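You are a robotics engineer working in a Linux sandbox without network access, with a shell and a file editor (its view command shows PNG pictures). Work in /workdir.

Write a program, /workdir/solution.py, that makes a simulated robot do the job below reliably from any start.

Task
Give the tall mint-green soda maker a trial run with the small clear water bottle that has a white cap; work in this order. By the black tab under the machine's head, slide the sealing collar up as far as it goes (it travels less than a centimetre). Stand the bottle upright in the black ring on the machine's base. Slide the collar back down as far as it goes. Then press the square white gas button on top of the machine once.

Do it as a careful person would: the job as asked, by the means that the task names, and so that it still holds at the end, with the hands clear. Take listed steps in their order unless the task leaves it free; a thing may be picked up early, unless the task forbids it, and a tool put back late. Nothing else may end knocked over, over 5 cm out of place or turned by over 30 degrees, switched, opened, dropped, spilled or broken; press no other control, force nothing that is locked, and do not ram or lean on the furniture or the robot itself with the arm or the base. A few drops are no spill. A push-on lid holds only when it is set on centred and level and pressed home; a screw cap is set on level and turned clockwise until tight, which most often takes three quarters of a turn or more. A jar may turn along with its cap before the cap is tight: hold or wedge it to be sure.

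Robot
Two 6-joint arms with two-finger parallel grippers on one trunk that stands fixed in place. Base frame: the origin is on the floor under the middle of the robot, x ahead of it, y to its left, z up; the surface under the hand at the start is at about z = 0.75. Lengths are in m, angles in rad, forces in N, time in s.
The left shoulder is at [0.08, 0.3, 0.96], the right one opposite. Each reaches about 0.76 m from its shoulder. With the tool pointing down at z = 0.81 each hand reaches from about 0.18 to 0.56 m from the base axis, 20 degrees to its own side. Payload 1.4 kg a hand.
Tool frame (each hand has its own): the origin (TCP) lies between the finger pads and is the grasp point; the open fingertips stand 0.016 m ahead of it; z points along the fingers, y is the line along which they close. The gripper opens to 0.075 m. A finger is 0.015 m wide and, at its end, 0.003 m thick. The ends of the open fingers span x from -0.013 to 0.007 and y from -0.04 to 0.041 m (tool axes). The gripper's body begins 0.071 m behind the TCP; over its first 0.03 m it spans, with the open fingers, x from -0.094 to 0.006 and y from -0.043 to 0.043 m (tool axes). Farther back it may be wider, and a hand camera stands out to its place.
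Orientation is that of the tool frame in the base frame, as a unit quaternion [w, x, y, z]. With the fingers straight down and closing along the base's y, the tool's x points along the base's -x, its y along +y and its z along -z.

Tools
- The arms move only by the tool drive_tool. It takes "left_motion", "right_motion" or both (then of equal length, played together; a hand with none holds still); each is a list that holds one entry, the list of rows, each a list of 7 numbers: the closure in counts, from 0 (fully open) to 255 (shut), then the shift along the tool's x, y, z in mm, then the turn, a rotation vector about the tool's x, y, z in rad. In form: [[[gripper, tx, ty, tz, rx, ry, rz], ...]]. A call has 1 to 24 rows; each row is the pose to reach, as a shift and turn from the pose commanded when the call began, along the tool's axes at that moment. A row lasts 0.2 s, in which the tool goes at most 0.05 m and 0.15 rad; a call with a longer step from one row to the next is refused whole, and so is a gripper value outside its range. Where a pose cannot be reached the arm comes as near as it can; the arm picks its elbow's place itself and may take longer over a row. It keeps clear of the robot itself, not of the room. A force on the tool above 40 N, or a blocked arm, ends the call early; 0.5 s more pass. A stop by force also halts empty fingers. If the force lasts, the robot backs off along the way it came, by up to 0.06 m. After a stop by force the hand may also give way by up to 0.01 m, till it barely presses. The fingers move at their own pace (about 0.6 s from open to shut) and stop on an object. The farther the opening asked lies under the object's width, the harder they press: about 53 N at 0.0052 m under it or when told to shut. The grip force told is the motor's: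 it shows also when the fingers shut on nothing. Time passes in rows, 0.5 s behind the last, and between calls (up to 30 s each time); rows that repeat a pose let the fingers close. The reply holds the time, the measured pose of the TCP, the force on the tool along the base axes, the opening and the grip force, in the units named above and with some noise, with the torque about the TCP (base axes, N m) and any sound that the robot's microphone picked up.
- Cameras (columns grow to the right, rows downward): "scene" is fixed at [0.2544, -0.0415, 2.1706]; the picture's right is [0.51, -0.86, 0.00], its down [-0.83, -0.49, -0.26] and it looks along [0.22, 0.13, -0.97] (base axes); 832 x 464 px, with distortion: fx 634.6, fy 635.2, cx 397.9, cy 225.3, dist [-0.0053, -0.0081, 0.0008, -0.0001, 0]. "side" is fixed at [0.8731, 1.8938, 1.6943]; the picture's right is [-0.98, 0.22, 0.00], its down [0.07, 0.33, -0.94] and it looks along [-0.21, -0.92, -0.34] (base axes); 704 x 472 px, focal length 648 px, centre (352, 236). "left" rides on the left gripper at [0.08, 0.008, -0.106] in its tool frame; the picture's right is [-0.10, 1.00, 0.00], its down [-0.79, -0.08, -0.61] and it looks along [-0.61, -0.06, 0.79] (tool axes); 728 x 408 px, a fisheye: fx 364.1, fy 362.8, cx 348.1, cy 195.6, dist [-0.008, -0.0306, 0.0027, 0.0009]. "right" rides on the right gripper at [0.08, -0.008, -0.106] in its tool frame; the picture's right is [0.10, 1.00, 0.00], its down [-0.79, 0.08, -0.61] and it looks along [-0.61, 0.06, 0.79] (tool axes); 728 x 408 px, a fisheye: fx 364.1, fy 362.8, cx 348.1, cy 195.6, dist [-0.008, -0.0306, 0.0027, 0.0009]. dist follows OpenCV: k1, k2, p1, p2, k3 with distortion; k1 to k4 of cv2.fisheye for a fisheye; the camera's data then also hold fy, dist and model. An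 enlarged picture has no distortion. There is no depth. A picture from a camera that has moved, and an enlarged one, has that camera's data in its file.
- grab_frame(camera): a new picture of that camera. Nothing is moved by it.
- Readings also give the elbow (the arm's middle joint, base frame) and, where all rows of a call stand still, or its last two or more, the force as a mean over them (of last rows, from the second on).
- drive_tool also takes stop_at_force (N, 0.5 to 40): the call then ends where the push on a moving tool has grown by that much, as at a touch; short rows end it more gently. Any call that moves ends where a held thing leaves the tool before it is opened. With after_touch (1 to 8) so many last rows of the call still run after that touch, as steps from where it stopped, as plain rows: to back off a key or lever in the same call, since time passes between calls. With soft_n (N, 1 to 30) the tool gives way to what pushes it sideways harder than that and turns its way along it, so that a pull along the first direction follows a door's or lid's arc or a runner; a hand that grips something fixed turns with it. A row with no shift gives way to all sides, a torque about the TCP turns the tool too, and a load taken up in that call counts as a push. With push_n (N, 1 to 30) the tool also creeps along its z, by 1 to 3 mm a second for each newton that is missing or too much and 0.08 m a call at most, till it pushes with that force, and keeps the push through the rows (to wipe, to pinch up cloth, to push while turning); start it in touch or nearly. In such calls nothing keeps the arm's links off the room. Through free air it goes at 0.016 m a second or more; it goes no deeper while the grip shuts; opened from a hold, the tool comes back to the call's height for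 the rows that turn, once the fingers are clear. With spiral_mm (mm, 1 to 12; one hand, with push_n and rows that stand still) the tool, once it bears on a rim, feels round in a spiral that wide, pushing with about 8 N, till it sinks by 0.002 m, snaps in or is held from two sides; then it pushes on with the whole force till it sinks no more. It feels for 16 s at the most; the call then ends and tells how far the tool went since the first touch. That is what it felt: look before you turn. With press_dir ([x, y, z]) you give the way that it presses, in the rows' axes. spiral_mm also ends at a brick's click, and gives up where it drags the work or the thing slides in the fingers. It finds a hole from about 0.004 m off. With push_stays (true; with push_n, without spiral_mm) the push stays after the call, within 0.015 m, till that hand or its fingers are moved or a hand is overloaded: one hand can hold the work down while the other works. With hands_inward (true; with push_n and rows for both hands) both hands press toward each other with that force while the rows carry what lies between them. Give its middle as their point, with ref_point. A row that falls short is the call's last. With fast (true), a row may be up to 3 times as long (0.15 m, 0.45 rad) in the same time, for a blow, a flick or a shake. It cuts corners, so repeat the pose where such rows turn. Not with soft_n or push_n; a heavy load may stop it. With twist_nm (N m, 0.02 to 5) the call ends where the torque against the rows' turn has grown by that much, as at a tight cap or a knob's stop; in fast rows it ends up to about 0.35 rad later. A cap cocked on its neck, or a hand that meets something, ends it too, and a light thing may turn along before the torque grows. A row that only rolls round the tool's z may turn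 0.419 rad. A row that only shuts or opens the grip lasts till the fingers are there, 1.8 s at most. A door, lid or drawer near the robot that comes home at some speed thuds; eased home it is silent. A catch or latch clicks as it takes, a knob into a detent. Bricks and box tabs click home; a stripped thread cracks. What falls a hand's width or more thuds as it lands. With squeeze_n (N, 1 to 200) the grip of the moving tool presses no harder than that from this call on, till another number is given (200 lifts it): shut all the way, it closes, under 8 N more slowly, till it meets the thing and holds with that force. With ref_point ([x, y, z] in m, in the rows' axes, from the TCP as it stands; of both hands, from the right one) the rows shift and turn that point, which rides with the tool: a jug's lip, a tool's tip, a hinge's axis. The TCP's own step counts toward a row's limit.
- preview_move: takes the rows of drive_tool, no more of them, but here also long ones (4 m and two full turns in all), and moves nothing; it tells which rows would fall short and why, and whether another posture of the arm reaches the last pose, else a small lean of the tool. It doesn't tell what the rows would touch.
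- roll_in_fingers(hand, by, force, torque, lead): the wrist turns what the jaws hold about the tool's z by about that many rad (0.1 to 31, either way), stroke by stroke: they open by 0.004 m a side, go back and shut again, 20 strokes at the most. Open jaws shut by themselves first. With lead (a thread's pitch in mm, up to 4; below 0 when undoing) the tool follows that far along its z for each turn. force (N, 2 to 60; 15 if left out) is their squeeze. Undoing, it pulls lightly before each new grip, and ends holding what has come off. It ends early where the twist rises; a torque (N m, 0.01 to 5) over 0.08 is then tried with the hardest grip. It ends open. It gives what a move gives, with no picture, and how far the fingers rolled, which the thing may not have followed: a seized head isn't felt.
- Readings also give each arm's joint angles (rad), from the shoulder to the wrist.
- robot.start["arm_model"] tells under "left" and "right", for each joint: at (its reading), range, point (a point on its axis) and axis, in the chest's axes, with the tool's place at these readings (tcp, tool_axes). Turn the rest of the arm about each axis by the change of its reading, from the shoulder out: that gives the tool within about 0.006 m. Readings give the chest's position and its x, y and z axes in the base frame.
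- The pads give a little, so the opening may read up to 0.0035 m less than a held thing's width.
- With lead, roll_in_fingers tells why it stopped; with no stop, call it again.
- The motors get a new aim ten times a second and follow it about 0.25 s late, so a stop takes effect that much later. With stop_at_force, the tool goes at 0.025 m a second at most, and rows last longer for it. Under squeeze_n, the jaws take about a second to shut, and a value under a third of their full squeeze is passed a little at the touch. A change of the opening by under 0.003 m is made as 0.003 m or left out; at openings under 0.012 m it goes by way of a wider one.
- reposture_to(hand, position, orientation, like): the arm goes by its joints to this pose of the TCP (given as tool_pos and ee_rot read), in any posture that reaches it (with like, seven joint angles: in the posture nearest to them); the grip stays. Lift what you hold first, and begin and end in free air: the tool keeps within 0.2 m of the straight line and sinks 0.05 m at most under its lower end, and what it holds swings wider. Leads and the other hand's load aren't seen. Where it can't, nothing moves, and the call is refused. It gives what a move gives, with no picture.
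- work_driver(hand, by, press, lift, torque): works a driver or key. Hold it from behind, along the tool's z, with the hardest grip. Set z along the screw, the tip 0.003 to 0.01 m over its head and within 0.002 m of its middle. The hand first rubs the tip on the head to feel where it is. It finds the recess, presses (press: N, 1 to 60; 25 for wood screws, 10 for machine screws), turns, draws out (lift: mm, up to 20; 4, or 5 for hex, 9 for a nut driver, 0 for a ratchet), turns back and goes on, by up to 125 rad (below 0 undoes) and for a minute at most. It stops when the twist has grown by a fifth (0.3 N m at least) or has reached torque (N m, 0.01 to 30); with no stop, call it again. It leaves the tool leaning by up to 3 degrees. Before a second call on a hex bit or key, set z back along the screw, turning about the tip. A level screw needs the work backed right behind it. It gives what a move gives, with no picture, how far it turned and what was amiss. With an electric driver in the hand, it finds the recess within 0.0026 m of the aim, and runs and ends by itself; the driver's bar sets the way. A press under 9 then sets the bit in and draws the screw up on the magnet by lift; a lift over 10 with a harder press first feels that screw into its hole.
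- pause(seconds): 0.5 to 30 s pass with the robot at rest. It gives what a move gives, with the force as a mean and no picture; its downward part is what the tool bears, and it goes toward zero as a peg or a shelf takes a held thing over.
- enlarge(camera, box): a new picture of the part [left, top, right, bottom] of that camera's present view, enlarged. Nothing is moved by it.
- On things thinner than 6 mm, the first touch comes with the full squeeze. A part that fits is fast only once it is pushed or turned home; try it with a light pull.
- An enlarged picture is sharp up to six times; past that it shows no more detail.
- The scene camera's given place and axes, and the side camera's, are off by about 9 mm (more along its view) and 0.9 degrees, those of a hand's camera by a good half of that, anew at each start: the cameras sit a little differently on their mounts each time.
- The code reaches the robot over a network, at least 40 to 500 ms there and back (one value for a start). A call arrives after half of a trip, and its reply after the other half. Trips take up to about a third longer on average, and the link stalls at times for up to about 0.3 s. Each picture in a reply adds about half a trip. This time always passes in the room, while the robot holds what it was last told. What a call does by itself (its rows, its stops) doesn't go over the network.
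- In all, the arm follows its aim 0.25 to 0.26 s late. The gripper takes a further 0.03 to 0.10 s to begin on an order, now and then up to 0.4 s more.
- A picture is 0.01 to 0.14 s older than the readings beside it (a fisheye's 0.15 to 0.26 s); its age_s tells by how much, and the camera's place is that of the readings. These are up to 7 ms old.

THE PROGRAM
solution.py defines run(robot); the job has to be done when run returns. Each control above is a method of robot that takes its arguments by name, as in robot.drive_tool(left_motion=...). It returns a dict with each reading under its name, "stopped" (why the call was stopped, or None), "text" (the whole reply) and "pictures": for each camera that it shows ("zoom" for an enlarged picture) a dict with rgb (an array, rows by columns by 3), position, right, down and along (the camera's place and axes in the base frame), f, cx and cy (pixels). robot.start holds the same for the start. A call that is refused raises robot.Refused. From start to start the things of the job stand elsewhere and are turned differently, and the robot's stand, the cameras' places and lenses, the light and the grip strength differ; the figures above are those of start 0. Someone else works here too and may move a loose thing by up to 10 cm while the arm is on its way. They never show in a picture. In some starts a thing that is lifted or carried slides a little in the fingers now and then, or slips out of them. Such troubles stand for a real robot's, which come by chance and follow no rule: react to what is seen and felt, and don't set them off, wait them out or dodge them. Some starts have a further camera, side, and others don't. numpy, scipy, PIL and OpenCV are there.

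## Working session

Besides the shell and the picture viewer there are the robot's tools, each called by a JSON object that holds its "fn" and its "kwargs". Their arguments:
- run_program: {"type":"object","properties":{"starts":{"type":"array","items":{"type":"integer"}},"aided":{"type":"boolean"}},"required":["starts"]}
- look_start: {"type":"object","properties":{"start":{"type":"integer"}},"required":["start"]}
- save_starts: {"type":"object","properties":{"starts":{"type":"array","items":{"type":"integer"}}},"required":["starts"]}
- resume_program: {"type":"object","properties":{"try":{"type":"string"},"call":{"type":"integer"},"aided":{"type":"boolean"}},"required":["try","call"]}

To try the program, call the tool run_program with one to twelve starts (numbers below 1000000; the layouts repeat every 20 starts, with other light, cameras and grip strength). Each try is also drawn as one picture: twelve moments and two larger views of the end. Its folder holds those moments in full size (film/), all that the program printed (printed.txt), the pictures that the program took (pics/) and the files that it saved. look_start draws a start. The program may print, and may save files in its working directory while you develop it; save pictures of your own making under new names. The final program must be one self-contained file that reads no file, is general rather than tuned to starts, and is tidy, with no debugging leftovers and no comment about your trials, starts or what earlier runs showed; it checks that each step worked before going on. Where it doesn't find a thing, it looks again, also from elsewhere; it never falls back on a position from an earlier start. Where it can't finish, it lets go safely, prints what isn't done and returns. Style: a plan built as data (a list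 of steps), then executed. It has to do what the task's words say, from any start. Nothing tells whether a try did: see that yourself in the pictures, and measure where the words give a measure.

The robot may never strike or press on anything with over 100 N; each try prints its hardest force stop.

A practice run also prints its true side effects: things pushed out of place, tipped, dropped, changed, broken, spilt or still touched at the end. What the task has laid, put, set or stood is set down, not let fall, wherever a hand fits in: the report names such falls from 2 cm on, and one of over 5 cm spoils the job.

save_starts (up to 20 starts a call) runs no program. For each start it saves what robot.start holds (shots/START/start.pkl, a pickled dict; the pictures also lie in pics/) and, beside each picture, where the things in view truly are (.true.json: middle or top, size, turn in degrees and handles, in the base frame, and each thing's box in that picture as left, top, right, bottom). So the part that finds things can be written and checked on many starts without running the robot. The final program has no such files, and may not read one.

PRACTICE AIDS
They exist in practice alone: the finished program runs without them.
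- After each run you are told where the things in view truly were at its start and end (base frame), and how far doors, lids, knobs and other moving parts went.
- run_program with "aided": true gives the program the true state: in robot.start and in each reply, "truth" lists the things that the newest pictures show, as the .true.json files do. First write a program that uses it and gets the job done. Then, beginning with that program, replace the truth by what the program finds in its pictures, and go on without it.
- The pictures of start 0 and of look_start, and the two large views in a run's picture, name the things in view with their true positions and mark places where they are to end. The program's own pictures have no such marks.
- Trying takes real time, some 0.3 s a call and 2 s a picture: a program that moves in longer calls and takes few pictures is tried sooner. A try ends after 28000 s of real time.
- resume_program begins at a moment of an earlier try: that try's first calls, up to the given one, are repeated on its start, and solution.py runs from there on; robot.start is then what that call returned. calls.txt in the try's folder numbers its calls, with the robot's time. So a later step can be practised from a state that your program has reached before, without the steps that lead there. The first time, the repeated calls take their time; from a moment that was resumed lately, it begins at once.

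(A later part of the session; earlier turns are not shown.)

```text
truly, at the start (base frame, m): soda maker sealing collar middle [0.586, 0.08, 1.002], slid to 0.0075 (shut 0.0, open 0.008); spring water bottle middle [0.691, -0.129, 0.85], turned 89.0 degrees; soda maker stand top [0.6, 0.08, 0.764], turned -90.0 degrees; soda maker gas button middle [0.61, 0.08, 1.088], slid to -0.0 (shut 0.0, open 0.004); red napkin middle [0.45, -0.4, 0.752], its own corners [[0.526, -0.477, 0.751], [0.527, -0.47, 0.752], [0.521, -0.472, 0.753], [0.52, -0.473, 0.754]], 26% lying open; red napkin middle [0.449, 0.501, 0.75], its own corners [[0.605, 0.343, 0.751], [0.607, 0.644, 0.755], [0.303, 0.653, 0.751], [0.301, 0.351, 0.751]], 100% lying open; chewable vitamin tablet middle [0.72, 0.322, 0.757], turned 90.0 degrees; chewable vitamin tablet middle [0.72, 0.35, 0.757], turned 90.0 degrees; little tablet dish middle [0.72, 0.35, 0.756], turned 90.0 degrees; chewable vitamin tablet middle [0.72, 0.378, 0.757], turned 90.0 degrees; soda maker middle [0.65, 0.08, 0.922], turned -90.0 degrees; sunday pill box lid middle [0.713, 0.486, 0.778], turned to -0.0 degrees (shut 0.0, open 110.0); saturday pill box lid middle [0.713, 0.524, 0.778], turned to -0.0 degrees (shut 0.0, open 110.0); friday pill box lid middle [0.713, 0.562, 0.778], turned to -0.0 degrees (shut 0.0, open 110.0); thursday pill box lid middle [0.713, 0.6, 0.778], turned to -0.0 degrees (shut 0.0, open 110.0)
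truly, at the end (base frame, m): soda maker sealing collar middle [0.586, 0.08, 1.002], slid to 0.0075 (shut 0.0, open 0.008); spring water bottle middle [0.599, 0.082, 0.864], turned 136.0 degrees; soda maker stand top [0.6, 0.08, 0.764], turned -90.0 degrees; soda maker gas button middle [0.61, 0.08, 1.089], slid to -0.0 (shut 0.0, open 0.004); red napkin middle [0.45, -0.4, 0.752], its own corners [[0.526, -0.477, 0.751], [0.527, -0.47, 0.752], [0.521, -0.472, 0.753], [0.52, -0.473, 0.754]], 26% lying open; red napkin middle [0.449, 0.501, 0.75], its own corners [[0.605, 0.343, 0.751], [0.607, 0.644, 0.755], [0.303, 0.653, 0.751], [0.301, 0.351, 0.751]], 100% lying open; soda maker middle [0.65, 0.08, 0.922], turned -90.0 degrees
truly, parts that move: soda maker sealing collar slides from 0 (shut) to 8 (open) mm: 7.5 at the start, -0 to 7.5 on the way, 7.5 at the end; soda maker gas button slides from 0 (shut) to 4 (open) mm: -0 at the start, -0 to 4 on the way, -0 at the end; sunday pill box lid turns from 0 (shut) to 110 (open) degrees: -0 at the start, -0 to -0 on the way, -0 at the end; saturday pill box lid turns from 0 (shut) to 110 (open) degrees: -0 at the start, -0 to -0 on the way, -0 at the end; friday pill box lid turns from 0 (shut) to 110 (open) degrees: -0 at the start, -0 to -0 on the way, -0 at the end; thursday pill box lid turns from 0 (shut) to 110 (open) degrees: -0 at the start, -0 to -0 on the way, -0 at the end; radio volume knob turns from 0 (shut) to 270 (open) degrees: 0 at the start, 0 to 0 on the way, 0 at the end; radio tuning knob turns from 0 (shut) to 270 (open) degrees: 0 at the start, 0 to 0 on the way, 0 at the end
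Done: find the soda maker
Done: slide the collar up
Trouble: the right arm was stopped on its way (stopped in row 6 (right hand): the held thing left the tool; the commanded pose is now the measured one).
Done: stand the bottle in the ring
Done: slide the collar down
Done: press the gas button

start 116: the program ran to its end; ended at 225 s after 229 calls; force stops 0; side effects: none; picture: runs/028_start116/film.png
truly, at the start (base frame, m): soda maker sealing collar middle [0.586, 0.08, 1.002], slid to 0.0075 (shut 0.0, open 0.008); spring water bottle middle [0.497, -0.111, 0.85], turned -66.0 degrees; soda maker stand top [0.6, 0.08, 0.764], turned -90.0 degrees; soda maker gas button middle [0.61, 0.08, 1.088], slid to -0.0 (shut 0.0, open 0.004); red napkin middle [0.45, -0.4, 0.752], its own corners [[0.526, -0.477, 0.751], [0.527, -0.47, 0.752], [0.521, -0.472, 0.753], [0.52, -0.473, 0.754]], 26% lying open; red napkin middle [0.449, 0.501, 0.75], its own corners [[0.605, 0.343, 0.751], [0.607, 0.644, 0.755], [0.303, 0.653, 0.751], [0.301, 0.351, 0.751]], 100% lying open; chewable vitamin tablet middle [0.72, 0.322, 0.757], turned 90.0 degrees; chewable vitamin tablet middle [0.72, 0.35, 0.757], turned 90.0 degrees; little tablet dish middle [0.72, 0.35, 0.756], turned 90.0 degrees; chewable vitamin tablet middle [0.72, 0.378, 0.757], turned 90.0 degrees; soda maker middle [0.65, 0.08, 0.922], turned -90.0 degrees; sunday pill box lid middle [0.713, 0.486, 0.778], turned to -0.0 degrees (shut 0.0, open 110.0); saturday pill box lid middle [0.713, 0.524, 0.778], turned to -0.0 degrees (shut 0.0, open 110.0); friday pill box lid middle [0.713, 0.562, 0.778], turned to -0.0 degrees (shut 0.0, open 110.0); thursday pill box lid middle [0.713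, 0.6, 0.778], turned to -0.0 degrees (shut 0.0, open 110.0)
truly, at the end (base frame, m): soda maker sealing collar middle [0.586, 0.08, 1.002], slid to 0.0075 (shut 0.0, open 0.008); spring water bottle middle [0.597, 0.083, 0.864], turned -30.0 degrees; soda maker stand top [0.6, 0.08, 0.764], turned -90.0 degrees; soda maker gas button middle [0.61, 0.08, 1.089], slid to -0.0 (shut 0.0, open 0.004); red napkin middle [0.45, -0.4, 0.752], its own corners [[0.526, -0.477, 0.751], [0.527, -0.47, 0.752], [0.521, -0.472, 0.753], [0.52, -0.473, 0.754]], 26% lying open; red napkin middle [0.449, 0.501, 0.75], its own corners [[0.605, 0.343, 0.751], [0.607, 0.644, 0.755], [0.303, 0.653, 0.751], [0.301, 0.351, 0.751]], 100% lying open; soda maker middle [0.65, 0.08, 0.922], turned -90.0 degrees
truly, parts that move: soda maker sealing collar slides from 0 (shut) to 8 (open) mm: 7.5 at the start, -0 to 7.5 on the way, 7.5 at the end; soda maker gas button slides from 0 (shut) to 4 (open) mm: -0 at the start, -0 to 4 on the way, -0 at the end; sunday pill box lid turns from 0 (shut) to 110 (open) degrees: -0 at the start, -0 to -0 on the way, -0 at the end; saturday pill box lid turns from 0 (shut) to 110 (open) degrees: -0 at the start, -0 to -0 on the way, -0 at the end; friday pill box lid turns from 0 (shut) to 110 (open) degrees: -0 at the start, -0 to -0 on the way, -0 at the end; thursday pill box lid turns from 0 (shut) to 110 (open) degrees: -0 at the start, -0 to -0 on the way, -0 at the end; radio volume knob turns from 0 (shut) to 270 (open) degrees: 0 at the start, 0 to 0 on the way, 0 at the end; radio tuning knob turns from 0 (shut) to 270 (open) degrees: 0 at the start, 0 to 0 on the way, 0 at the end
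Done: find the soda maker
Done: slide the collar up
Done: stand the bottle in the ring
Done: slide the collar down
Done: press the gas button

start 117: the program ran to its end; ended at 343 s after 247 calls; force stops 0; side effects: none; picture: runs/028_start117/film.png
truly, at the start (base frame, m): soda maker sealing collar middle [0.636, 0.13, 1.002], slid to 0.0075 (shut 0.0, open 0.008); spring water bottle middle [0.709, -0.084, 0.85], turned -24.0 degrees; soda maker stand top [0.65, 0.13, 0.764], turned -90.0 degrees; soda maker gas button middle [0.66, 0.13, 1.088], slid to -0.0 (shut 0.0, open 0.004); red napkin middle [0.5, -0.35, 0.752], its own corners [[0.576, -0.427, 0.751], [0.577, -0.42, 0.752], [0.571, -0.422, 0.753], [0.57, -0.423, 0.754]], 26% lying open; red napkin middle [0.499, 0.551, 0.75], its own corners [[0.655, 0.393, 0.751], [0.657, 0.694, 0.755], [0.353, 0.703, 0.751], [0.351, 0.401, 0.751]], 100% lying open; soda maker middle [0.7, 0.13, 0.922], turned -90.0 degrees; chewable vitamin tablet middle [0.77, 0.372, 0.757], turned 90.0 degrees; chewable vitamin tablet middle [0.77, 0.4, 0.757], turned 90.0 degrees; little tablet dish middle [0.77, 0.4, 0.756], turned 90.0 degrees; chewable vitamin tablet middle [0.77, 0.428, 0.757], turned 90.0 degrees; sunday pill box lid middle [0.763, 0.536, 0.778], turned to -0.0 degrees (shut 0.0, open 110.0)
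truly, at the end (base frame, m): soda maker sealing collar middle [0.636, 0.13, 1.002], slid to 0.0075 (shut 0.0, open 0.008); spring water bottle middle [0.648, 0.132, 0.864], turned 14.0 degrees; soda maker stand top [0.65, 0.13, 0.764], turned -90.0 degrees; soda maker gas button middle [0.66, 0.13, 1.089], slid to -0.0 (shut 0.0, open 0.004); red napkin middle [0.5, -0.35, 0.752], its own corners [[0.576, -0.427, 0.751], [0.577, -0.42, 0.752], [0.571, -0.422, 0.753], [0.57, -0.423, 0.754]], 26% lying open; red napkin middle [0.499, 0.551, 0.75], its own corners [[0.655, 0.393, 0.751], [0.657, 0.694, 0.755], [0.353, 0.703, 0.751], [0.351, 0.401, 0.751]], 100% lying open; soda maker middle [0.7, 0.13, 0.922], turned -90.0 degrees
truly, parts that move: soda maker sealing collar slides from 0 (shut) to 8 (open) mm: 7.5 at the start, -0 to 7.5 on the way, 7.5 at the end; soda maker gas button slides from 0 (shut) to 4 (open) mm: -0 at the start, -0 to 4 on the way, -0 at the end; sunday pill box lid turns from 0 (shut) to 110 (open) degrees: -0 at the start, -0 to -0 on the way, -0 at the end; saturday pill box lid turns from 0 (shut) to 110 (open) degrees: -0 at the start, -0 to -0 on the way, -0 at the end; friday pill box lid turns from 0 (shut) to 110 (open) degrees: -0 at the start, -0 to -0 on the way, -0 at the end; radio volume knob turns from 0 (shut) to 270 (open) degrees: 0 at the start, 0 to 0 on the way, 0 at the end; radio tuning knob turns from 0 (shut) to 270 (open) degrees: 0 at the start, 0 to 0 on the way, 0 at the end; thursday pill box lid turns from 0 (shut) to 110 (open) degrees: -0 at the start, -0 to -0 on the way, -0 at the end
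Done: find the soda maker
Done: slide the collar up
Done: stand the bottle in the ring
Done: slide the collar down
Done: press the gas button

start 118: the program ran to its end; ended at 241 s after 243 calls; force stops 0; side effects: none; picture: runs/028_start118/film.png
truly, at the start (base frame, m): soda maker sealing collar middle [0.536, 0.03, 1.002], slid to 0.0075 (shut 0.0, open 0.008); spring water bottle middle [0.576, -0.211, 0.85], turned -49.0 degrees; soda maker stand top [0.55, 0.03, 0.764], turned -90.0 degrees; soda maker gas button middle [0.56, 0.03, 1.088], slid to -0.0 (shut 0.0, open 0.004); red napkin middle [0.4, -0.45, 0.752], its own corners [[0.476, -0.527, 0.751], [0.477, -0.52, 0.752], [0.471, -0.522, 0.753], [0.47, -0.523, 0.754]], 26% lying open; red napkin middle [0.399, 0.451, 0.75], its own corners [[0.555, 0.293, 0.751], [0.557, 0.594, 0.755], [0.253, 0.603, 0.751], [0.251, 0.301, 0.751]], 100% lying open; chewable vitamin tablet middle [0.67, 0.3, 0.757], turned 90.0 degrees; chewable vitamin tablet middle [0.67, 0.328, 0.757], turned 90.0 degrees; chewable vitamin tablet middle [0.67, 0.272, 0.757], turned 90.0 degrees; little tablet dish middle [0.67, 0.3, 0.756], turned 90.0 degrees; sunday pill box lid middle [0.663, 0.436, 0.778], turned to -0.0 degrees (shut 0.0, open 110.0); saturday pill box lid middle [0.663, 0.474, 0.778], turned to -0.0 degrees (shut 0.0, open 110.0); soda maker middle [0.6, 0.03, 0.922], turned -90.0 degrees; friday pill box lid middle [0.663, 0.512, 0.778], turned to -0.0 degrees (shut 0.0, open 110.0); thursday pill box lid middle [0.663, 0.55, 0.778], turned to -0.0 degrees (shut 0.0, open 110.0); weekly pill box middle [0.67, 0.55, 0.763], turned -90.0 degrees
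truly, at the end (base frame, m): soda maker sealing collar middle [0.536, 0.03, 1.002], slid to 0.0075 (shut 0.0, open 0.008); spring water bottle middle [0.55, 0.032, 0.864], turned 1.0 degrees; soda maker stand top [0.55, 0.03, 0.764], turned -90.0 degrees; soda maker gas button middle [0.56, 0.03, 1.089], slid to -0.0 (shut 0.0, open 0.004); red napkin middle [0.399, 0.451, 0.75], its own corners [[0.555, 0.293, 0.751], [0.557, 0.594, 0.755], [0.253, 0.603, 0.751], [0.251, 0.301, 0.751]], 100% lying open; red napkin middle [0.4, -0.45, 0.752], its own corners [[0.476, -0.527, 0.751], [0.477, -0.52, 0.752], [0.471, -0.522, 0.753], [0.47, -0.523, 0.754]], 26% lying open; soda maker middle [0.6, 0.03, 0.922], turned -90.0 degrees; chewable vitamin tablet middle [0.67, 0.3, 0.757], turned 90.0 degrees; chewable vitamin tablet middle [0.67, 0.272, 0.757], turned 90.0 degrees; chewable vitamin tablet middle [0.67, 0.328, 0.757], turned 90.0 degrees; little tablet dish middle [0.67, 0.3, 0.756], turned 90.0 degrees
truly, parts that move: soda maker sealing collar slides from 0 (shut) to 8 (open) mm: 7.5 at the start, -0 to 7.5 on the way, 7.5 at the end; soda maker gas button slides from 0 (shut) to 4 (open) mm: -0 at the start, -0 to 4 on the way, -0 at the end; sunday pill box lid turns from 0 (shut) to 110 (open) degrees: -0 at the start, -0 to -0 on the way, -0 at the end; saturday pill box lid turns from 0 (shut) to 110 (open) degrees: -0 at the start, -0 to -0 on the way, -0 at the end; friday pill box lid turns from 0 (shut) to 110 (open) degrees: -0 at the start, -0 to -0 on the way, -0 at the end; thursday pill box lid turns from 0 (shut) to 110 (open) degrees: -0 at the start, -0 to -0 on the way, -0 at the end; radio volume knob turns from 0 (shut) to 270 (open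) degrees: 0 at the start, 0 to 0 on the way, 0 at the end; radio tuning knob turns from 0 (shut) to 270 (open) degrees: 0 at the start, 0 to 0 on the way, 0 at the end
Done: find the soda maker
Done: slide the collar up
Done: stand the bottle in the ring
Done: slide the collar down
Done: press the gas button

start 119: the program ran to its end; ended at 229 s after 240 calls; force stops 0; side effects: none; picture: runs/028_start119/film.png
truly, at the start (base frame, m): soda maker sealing collar middle [0.586, 0.08, 1.002], slid to 0.0075 (shut 0.0, open 0.008); spring water bottle middle [0.746, -0.097, 0.85], turned -150.0 degrees; soda maker stand top [0.6, 0.08, 0.764], turned -90.0 degrees; soda maker gas button middle [0.61, 0.08, 1.088], slid to -0.0 (shut 0.0, open 0.004); red napkin middle [0.45, -0.4, 0.752], its own corners [[0.526, -0.477, 0.751], [0.527, -0.47, 0.752], [0.521, -0.472, 0.753], [0.52, -0.473, 0.754]], 26% lying open; red napkin middle [0.449, 0.501, 0.75], its own corners [[0.605, 0.343, 0.751], [0.607, 0.644, 0.755], [0.303, 0.653, 0.751], [0.301, 0.351, 0.751]], 100% lying open; chewable vitamin tablet middle [0.72, 0.322, 0.757], turned 90.0 degrees; chewable vitamin tablet middle [0.72, 0.35, 0.757], turned 90.0 degrees; little tablet dish middle [0.72, 0.35, 0.756], turned 90.0 degrees; chewable vitamin tablet middle [0.72, 0.378, 0.757], turned 90.0 degrees; soda maker middle [0.65, 0.08, 0.922], turned -90.0 degrees; sunday pill box lid middle [0.713, 0.486, 0.778], turned to -0.0 degrees (shut 0.0, open 110.0); saturday pill box lid middle [0.713, 0.524, 0.778], turned to -0.0 degrees (shut 0.0, open 110.0); friday pill box lid middle [0.713, 0.562, 0.778], turned to -0.0 degrees (shut 0.0, open 110.0); thursday pill box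 lid middle [0.713, 0.6, 0.778], turned to -0.0 degrees (shut 0.0, open 110.0)
truly, at the end (base frame, m): soda maker sealing collar middle [0.586, 0.08, 1.002], slid to 0.0075 (shut 0.0, open 0.008); spring water bottle middle [0.598, 0.085, 0.864], turned -108.0 degrees; soda maker stand top [0.6, 0.08, 0.764], turned -90.0 degrees; soda maker gas button middle [0.61, 0.08, 1.089], slid to -0.0 (shut 0.0, open 0.004); red napkin middle [0.45, -0.4, 0.752], its own corners [[0.526, -0.477, 0.751], [0.527, -0.47, 0.752], [0.521, -0.472, 0.753], [0.52, -0.473, 0.754]], 26% lying open; red napkin middle [0.449, 0.501, 0.75], its own corners [[0.605, 0.343, 0.751], [0.607, 0.644, 0.755], [0.303, 0.653, 0.751], [0.301, 0.351, 0.751]], 100% lying open; soda maker middle [0.65, 0.08, 0.922], turned -90.0 degrees
truly, parts that move: soda maker sealing collar slides from 0 (shut) to 8 (open) mm: 7.5 at the start, -0 to 7.5 on the way, 7.5 at the end; soda maker gas button slides from 0 (shut) to 4 (open) mm: -0 at the start, -0 to 4 on the way, -0 at the end; sunday pill box lid turns from 0 (shut) to 110 (open) degrees: -0 at the start, -0 to -0 on the way, -0 at the end; saturday pill box lid turns from 0 (shut) to 110 (open) degrees: -0 at the start, -0 to -0 on the way, -0 at the end; friday pill box lid turns from 0 (shut) to 110 (open) degrees: -0 at the start, -0 to -0 on the way, -0 at the end; thursday pill box lid turns from 0 (shut) to 110 (open) degrees: -0 at the start, -0 to -0 on the way, -0 at the end; radio volume knob turns from 0 (shut) to 270 (open) degrees: 0 at the start, 0 to 0 on the way, 0 at the end; radio tuning knob turns from 0 (shut) to 270 (open) degrees: 0 at the start, 0 to 0 on the way, 0 at the end
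Done: find the soda maker
Done: slide the collar up
Done: stand the bottle in the ring
Done: slide the collar down
Done: press the gas button

start 4520: the program ran to its end; ended at 316 s after 328 calls; force stops 0; side effects: none; picture: runs/028_start4520/film.png
truly, at the start (base frame, m): soda maker sealing collar middle [0.586, 0.13, 1.002], slid to 0.0075 (shut 0.0, open 0.008); spring water bottle middle [0.606, -0.01, 0.85], turned -125.0 degrees; soda maker stand top [0.6, 0.13, 0.764], turned -90.0 degrees; soda maker gas button middle [0.61, 0.13, 1.088], slid to -0.0 (shut 0.0, open 0.004); red napkin middle [0.45, -0.35, 0.752], its own corners [[0.526, -0.427, 0.751], [0.527, -0.42, 0.752], [0.521, -0.422, 0.753], [0.52, -0.423, 0.754]], 26% lying open; red napkin middle [0.449, 0.551, 0.75], its own corners [[0.605, 0.393, 0.751], [0.607, 0.694, 0.755], [0.303, 0.703, 0.751], [0.301, 0.401, 0.751]], 100% lying open; soda maker middle [0.65, 0.13, 0.922], turned -90.0 degrees; chewable vitamin tablet middle [0.72, 0.372, 0.757], turned 90.0 degrees; chewable vitamin tablet middle [0.72, 0.4, 0.757], turned 90.0 degrees; little tablet dish middle [0.72, 0.4, 0.756], turned 90.0 degrees; chewable vitamin tablet middle [0.72, 0.428, 0.757], turned 90.0 degrees; sunday pill box lid middle [0.713, 0.536, 0.778], turned to -0.0 degrees (shut 0.0, open 110.0); saturday pill box lid middle [0.713, 0.574, 0.778], turned to -0.0 degrees (shut 0.0, open 110.0)
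truly, at the end (base frame, m): soda maker sealing collar middle [0.586, 0.13, 1.002], slid to 0.0075 (shut 0.0, open 0.008); spring water bottle middle [0.6, 0.132, 0.864], turned -92.0 degrees; soda maker stand top [0.6, 0.13, 0.764], turned -90.0 degrees; soda maker gas button middle [0.61, 0.13, 1.089], slid to -0.0 (shut 0.0, open 0.004); red napkin middle [0.45, -0.35, 0.752], its own corners [[0.526, -0.427, 0.751], [0.527, -0.42, 0.752], [0.521, -0.422, 0.753], [0.52, -0.423, 0.754]], 26% lying open; red napkin middle [0.449, 0.551, 0.75], its own corners [[0.605, 0.393, 0.751], [0.607, 0.694, 0.755], [0.303, 0.703, 0.751], [0.301, 0.401, 0.751]], 100% lying open; soda maker middle [0.65, 0.13, 0.922], turned -90.0 degrees
truly, parts that move: soda maker sealing collar slides from 0 (shut) to 8 (open) mm: 7.5 at the start, -0 to 7.5 on the way, 7.5 at the end; soda maker gas button slides from 0 (shut) to 4 (open) mm: -0 at the start, -0 to 4 on the way, -0 at the end; sunday pill box lid turns from 0 (shut) to 110 (open) degrees: -0 at the start, -0 to -0 on the way, -0 at the end; saturday pill box lid turns from 0 (shut) to 110 (open) degrees: -0 at the start, -0 to -0 on the way, -0 at the end; friday pill box lid turns from 0 (shut) to 110 (open) degrees: -0 at the start, -0 to -0 on the way, -0 at the end; thursday pill box lid turns from 0 (shut) to 110 (open) degrees: -0 at the start, -0 to -0 on the way, -0 at the end; radio volume knob turns from 0 (shut) to 270 (open) degrees: 0 at the start, 0 to 0 on the way, 0 at the end; radio tuning knob turns from 0 (shut) to 270 (open) degrees: 0 at the start, 0 to 0 on the way, 0 at the end
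Done: find the soda maker
Done: slide the collar up
Trouble: the right arm was stopped on its way (stopped in row 4 (right hand): the held thing left the tool; the commanded pose is now the measured one).
Trouble: the right arm was stopped on its way (stopped in row 5 (right hand): the held thing left the tool; the commanded pose is now the measured one).
Done: stand the bottle in the ring
Done: slide the collar down
Done: press the gas button

start 73021: the program ran to its end; ended at 231 s after 222 calls; force stops 0; side effects: none; picture: runs/028_start73021/film.png
truly, at the start (base frame, m): soda maker sealing collar middle [0.586, 0.08, 1.002], slid to 0.0075 (shut 0.0, open 0.008); spring water bottle middle [0.571, -0.095, 0.85], turned 46.0 degrees; soda maker stand top [0.6, 0.08, 0.764], turned -90.0 degrees; soda maker gas button middle [0.61, 0.08, 1.088], slid to -0.0 (shut 0.0, open 0.004); red napkin middle [0.45, -0.4, 0.752], its own corners [[0.526, -0.477, 0.751], [0.527, -0.47, 0.752], [0.521, -0.472, 0.753], [0.52, -0.473, 0.754]], 26% lying open; red napkin middle [0.449, 0.501, 0.75], its own corners [[0.605, 0.343, 0.751], [0.607, 0.644, 0.755], [0.303, 0.653, 0.751], [0.301, 0.351, 0.751]], 100% lying open; chewable vitamin tablet middle [0.72, 0.322, 0.757], turned 90.0 degrees; chewable vitamin tablet middle [0.72, 0.35, 0.757], turned 90.0 degrees; little tablet dish middle [0.72, 0.35, 0.756], turned 90.0 degrees; chewable vitamin tablet middle [0.72, 0.378, 0.757], turned 90.0 degrees; soda maker middle [0.65, 0.08, 0.922], turned -90.0 degrees; sunday pill box lid middle [0.713, 0.486, 0.778], turned to -0.0 degrees (shut 0.0, open 110.0); saturday pill box lid middle [0.713, 0.524, 0.778], turned to -0.0 degrees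 (shut 0.0, open 110.0); friday pill box lid middle [0.713, 0.562, 0.778], turned to -0.0 degrees (shut 0.0, open 110.0); thursday pill box lid middle [0.713, 0.6, 0.778], turned to -0.0 degrees (shut 0.0, open 110.0)
truly, at the end (base frame, m): soda maker sealing collar middle [0.586, 0.08, 1.002], slid to 0.0075 (shut 0.0, open 0.008); spring water bottle middle [0.598, 0.083, 0.864], turned 84.0 degrees; soda maker stand top [0.6, 0.08, 0.764], turned -90.0 degrees; soda maker gas button middle [0.61, 0.08, 1.089], slid to -0.0 (shut 0.0, open 0.004); red napkin middle [0.45, -0.4, 0.752], its own corners [[0.526, -0.477, 0.751], [0.527, -0.47, 0.752], [0.521, -0.472, 0.753], [0.52, -0.473, 0.754]], 26% lying open; red napkin middle [0.449, 0.501, 0.75], its own corners [[0.605, 0.343, 0.751], [0.607, 0.644, 0.755], [0.303, 0.653, 0.751], [0.301, 0.351, 0.751]], 100% lying open; soda maker middle [0.65, 0.08, 0.922], turned -90.0 degrees
truly, parts that move: soda maker sealing collar slides from 0 (shut) to 8 (open) mm: 7.5 at the start, -0 to 7.5 on the way, 7.5 at the end; soda maker gas button slides from 0 (shut) to 4 (open) mm: -0 at the start, -0 to 4 on the way, -0 at the end; sunday pill box lid turns from 0 (shut) to 110 (open) degrees: -0 at the start, -0 to -0 on the way, -0 at the end; saturday pill box lid turns from 0 (shut) to 110 (open) degrees: -0 at the start, -0 to -0 on the way, -0 at the end; friday pill box lid turns from 0 (shut) to 110 (open) degrees: -0 at the start, -0 to -0 on the way, -0 at the end; thursday pill box lid turns from 0 (shut) to 110 (open) degrees: -0 at the start, -0 to -0 on the way, -0 at the end; radio volume knob turns from 0 (shut) to 270 (open) degrees: 0 at the start, 0 to 0 on the way, 0 at the end; radio tuning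 knob turns from 0 (shut) to 270 (open) degrees: 0 at the start, 0 to 0 on the way, 0 at the end
Done: find the soda maker
Done: slide the collar up
Done: stand the bottle in the ring
Done: slide the collar down
Done: press the gas button

start 250142: the program ran to its end; ended at 226 s after 229 calls; force stops 0; side effects: none; picture: runs/028_start250142/film.png
truly, at the start (base frame, m): soda maker sealing collar middle [0.636, 0.08, 1.002], slid to 0.0075 (shut 0.0, open 0.008); spring water bottle middle [0.775, -0.11, 0.85], turned 69.0 degrees; soda maker stand top [0.65, 0.08, 0.764], turned -90.0 degrees; soda maker gas button middle [0.66, 0.08, 1.088], slid to -0.0 (shut 0.0, open 0.004); red napkin middle [0.5, -0.4, 0.752], its own corners [[0.576, -0.477, 0.751], [0.577, -0.47, 0.752], [0.571, -0.472, 0.753], [0.57, -0.473, 0.754]], 26% lying open; red napkin middle [0.499, 0.501, 0.75], its own corners [[0.655, 0.343, 0.751], [0.657, 0.644, 0.755], [0.353, 0.653, 0.751], [0.351, 0.351, 0.751]], 100% lying open; chewable vitamin tablet middle [0.77, 0.322, 0.757], turned 90.0 degrees; chewable vitamin tablet middle [0.77, 0.35, 0.757], turned 90.0 degrees; soda maker middle [0.7, 0.08, 0.922], turned -90.0 degrees; little tablet dish middle [0.77, 0.35, 0.756], turned 90.0 degrees; chewable vitamin tablet middle [0.77, 0.378, 0.757], turned 90.0 degrees; sunday pill box lid middle [0.763, 0.486, 0.778], turned to -0.0 degrees (shut 0.0, open 110.0); saturday pill box lid middle [0.763, 0.524, 0.778], turned to -0.0 degrees (shut 0.0, open 110.0)
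truly, at the end (base frame, m): soda maker sealing collar middle [0.636, 0.08, 1.002], slid to 0.0075 (shut 0.0, open 0.008); spring water bottle middle [0.647, 0.08, 0.864], turned 115.0 degrees; soda maker stand top [0.65, 0.08, 0.764], turned -90.0 degrees; soda maker gas button middle [0.66, 0.08, 1.089], slid to -0.0 (shut 0.0, open 0.004); red napkin middle [0.5, -0.4, 0.752], its own corners [[0.576, -0.477, 0.751], [0.577, -0.47, 0.752], [0.571, -0.472, 0.753], [0.57, -0.473, 0.754]], 26% lying open; red napkin middle [0.499, 0.501, 0.75], its own corners [[0.655, 0.343, 0.751], [0.657, 0.644, 0.755], [0.353, 0.653, 0.751], [0.351, 0.351, 0.751]], 100% lying open
truly, parts that move: soda maker sealing collar slides from 0 (shut) to 8 (open) mm: 7.5 at the start, -0 to 7.5 on the way, 7.5 at the end; soda maker gas button slides from 0 (shut) to 4 (open) mm: -0 at the start, -0 to 4 on the way, -0 at the end; sunday pill box lid turns from 0 (shut) to 110 (open) degrees: -0 at the start, -0 to -0 on the way, -0 at the end; saturday pill box lid turns from 0 (shut) to 110 (open) degrees: -0 at the start, -0 to -0 on the way, -0 at the end; friday pill box lid turns from 0 (shut) to 110 (open) degrees: -0 at the start, -0 to -0 on the way, -0 at the end; radio volume knob turns from 0 (shut) to 270 (open) degrees: 0 at the start, 0 to 0 on the way, 0 at the end; radio tuning knob turns from 0 (shut) to 270 (open) degrees: 0 at the start, 0 to 0 on the way, 0 at the end; thursday pill box lid turns from 0 (shut) to 110 (open) degrees: -0 at the start, -0 to -0 on the way, -0 at the end
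Done: find the soda maker
Done: slide the collar up
Done: stand the bottle in the ring
Done: slide the collar down
Done: press the gas button

start 918263: the program ran to its end; ended at 296 s after 240 calls; force stops 0; side effects: none; picture: runs/028_start918263/film.png
truly, at the start (base frame, m): soda maker sealing collar middle [0.636, 0.13, 1.002], slid to 0.0075 (shut 0.0, open 0.008); spring water bottle middle [0.773, -0.056, 0.85], turned -130.0 degrees; soda maker stand top [0.65, 0.13, 0.764], turned -90.0 degrees; soda maker gas button middle [0.66, 0.13, 1.088], slid to -0.0 (shut 0.0, open 0.004); red napkin middle [0.5, -0.35, 0.752], its own corners [[0.576, -0.427, 0.751], [0.577, -0.42, 0.752], [0.571, -0.422, 0.753], [0.57, -0.423, 0.754]], 26% lying open; red napkin middle [0.499, 0.551, 0.75], its own corners [[0.655, 0.393, 0.751], [0.657, 0.694, 0.755], [0.353, 0.703, 0.751], [0.351, 0.401, 0.751]], 100% lying open; soda maker middle [0.7, 0.13, 0.922], turned -90.0 degrees; chewable vitamin tablet middle [0.77, 0.372, 0.757], turned 90.0 degrees; chewable vitamin tablet middle [0.77, 0.4, 0.757], turned 90.0 degrees; little tablet dish middle [0.77, 0.4, 0.756], turned 90.0 degrees; chewable vitamin tablet middle [0.77, 0.428, 0.757], turned 90.0 degrees
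truly, at the end (base frame, m): soda maker sealing collar middle [0.636, 0.13, 1.002], slid to 0.0075 (shut 0.0, open 0.008); spring water bottle middle [0.648, 0.133, 0.864], turned -93.0 degrees; soda maker stand top [0.65, 0.13, 0.764], turned -90.0 degrees; soda maker gas button middle [0.66, 0.13, 1.089], slid to -0.0 (shut 0.0, open 0.004); red napkin middle [0.5, -0.35, 0.752], its own corners [[0.576, -0.427, 0.751], [0.577, -0.42, 0.752], [0.571, -0.422, 0.753], [0.57, -0.423, 0.754]], 26% lying open; red napkin middle [0.499, 0.551, 0.75], its own corners [[0.655, 0.393, 0.751], [0.657, 0.694, 0.755], [0.353, 0.703, 0.751], [0.351, 0.401, 0.751]], 100% lying open; soda maker middle [0.7, 0.13, 0.922], turned -90.0 degrees
truly, parts that move: soda maker sealing collar slides from 0 (shut) to 8 (open) mm: 7.5 at the start, -0 to 7.5 on the way, 7.5 at the end; soda maker gas button slides from 0 (shut) to 4 (open) mm: -0 at the start, -0 to 4 on the way, -0 at the end; sunday pill box lid turns from 0 (shut) to 110 (open) degrees: -0 at the start, -0 to -0 on the way, -0 at the end; saturday pill box lid turns from 0 (shut) to 110 (open) degrees: -0 at the start, -0 to -0 on the way, -0 at the end; friday pill box lid turns from 0 (shut) to 110 (open) degrees: -0 at the start, -0 to -0 on the way, -0 at the end; radio volume knob turns from 0 (shut) to 270 (open) degrees: 0 at the start, 0 to 0 on the way, 0 at the end; radio tuning knob turns from 0 (shut) to 270 (open) degrees: 0 at the start, 0 to 0 on the way, 0 at the end; thursday pill box lid turns from 0 (shut) to 110 (open) degrees: -0 at the start, -0 to -0 on the way, -0 at the end
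Done: find the soda maker
Done: slide the collar up
Done: stand the bottle in the ring
Done: slide the collar down
Done: press the gas button
```

View /workdir/runs/028_start4520/film.png

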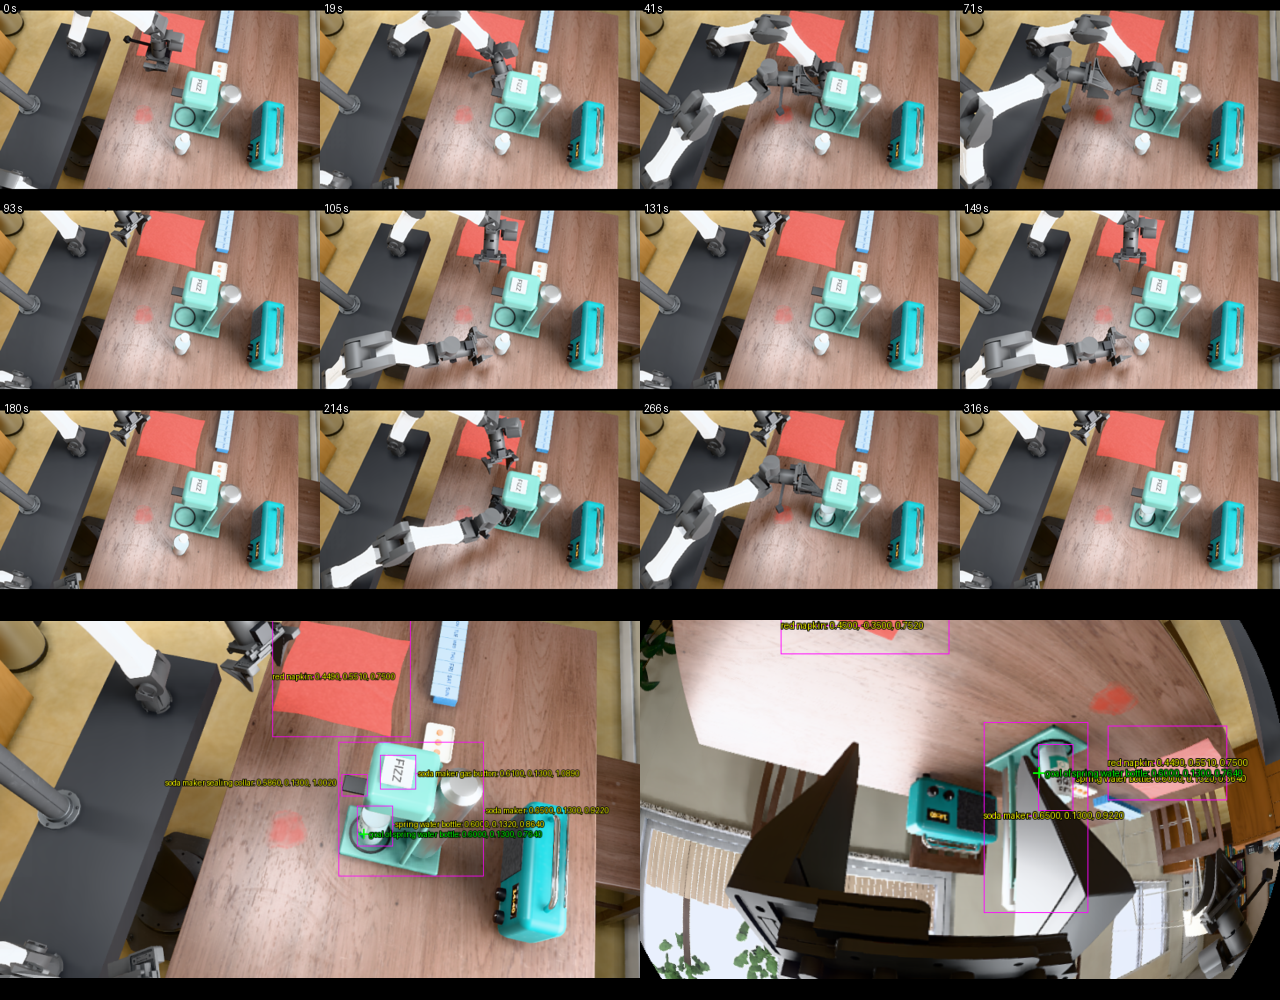

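```bash
cd /workdir && md5sum solution.py runs/028_start4520/solution.py runs/028_start112/solution.py && wc -l solution.py && grep -n "^import\|^from" solution.py; echo "-- leftovers:"; grep -n -i "truth\|open(\|pickle\|debug\|trial run\|earlier\|start [0-9]\|\.save\|imwrite\|TODO" solution.py; echo "-- comments:"; grep -n "#" solution.py | grep -v -- "------"; echo "-- head:"; head -22 solution.py; for s in 115 4520; do echo == $s; grep -n -B2 -A1 "reposture" runs/028_start$s/calls.txt | tr '\n' ';'; echo; ls runs/028_start$s/film; done
```

```text
e15f202c14b94b815ef8e2c398fb4c5f  solution.py
e15f202c14b94b815ef8e2c398fb4c5f  runs/028_start4520/solution.py
e15f202c14b94b815ef8e2c398fb4c5f  runs/028_start112/solution.py
1301 solution.py
7:from collections import namedtuple
8:from itertools import chain, product
10:import cv2
11:import numpy as np
12:from scipy.spatial.transform import Rotation
-- leftovers:
1:"""Trial run of the soda maker: collar up, bottle into the ring, collar down, gas button once.
-- comments:
19:# The machine, in its own frame.
33:# The bottle, from the middle of its foot.
38:# A finger's outline in the tool frame: (x, z) of its inner face, (thickness, z) of its underside.
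43:# The corners of the open hand, from its camera round the fingertip to its wrist: (x, half width, z).
124:# Kinds of edge, by how the inside differs from the outside.
382:# share and hits: what part of the outline lies on edges, and how many of its points.
796:# How far a hand may be off when it looks: turn and shift.
801:# Where the hand takes the bottle, and how high over the machine's base it carries it.
804:# Forces, in newtons.
808:# The bottle goes into the ring along this heading, from a gate this far before it.
-- head:
"""Trial run of the soda maker: collar up, bottle into the ring, collar down, gas button once.

The machine, the bottle and the fingers are found by fitting their outlines to the pictures.
The same fits tell where each hand truly is. Poses are 4 x 4 matrices in the base frame; the
machine's own frame has its origin in the middle of the ring, x to its back and z up.
"""
from collections import namedtuple
from itertools import chain, product

import cv2
import numpy as np
from scipy.spatial.transform import Rotation

rad = np.radians
X, Y, Z = np.eye(3)

TABLE_Z = 0.75

# The machine, in its own frame.
BASE_THICKNESS = 0.014
BASE = ((-0.06, -0.06, -BASE_THICKNESS), (0.16, 0.06, 0.0))
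RING_INNER, RING_OUTER, RING_HEIGHT = 0.0412, 0.0467, 0.003
== 115
121-121 112.3 s preview_move;122-122 115.3 s drive_tool;123:123 116.1 s reposture_to;124:124 116.9 s reposture_to;125-125 117.0 s preview_move;
00_0s.png
01_18s.png
02_35s.png
03_60s.png
04_79s.png
05_97s.png
06_109s.png
07_135s.png
08_146s.png
09_185s.png
10_220s.png
11_265s.png
== 4520
124-124 115.4 s preview_move;125-125 117.5 s drive_tool;126:126 118.4 s reposture_to;127:127 119.7 s reposture_to;128-128 119.8 s preview_move;--;169-169 157.9 s preview_move;170-170 159.8 s drive_tool;171:171 160.6 s reposture_to;172:172 161.5 s reposture_to;173-173 161.6 s preview_move;
00_0s.png
01_19s.png
02_41s.png
03_71s.png
04_93s.png
05_105s.png
06_131s.png
07_149s.png
08_180s.png
09_214s.png
10_266s.png
11_316s.png
```

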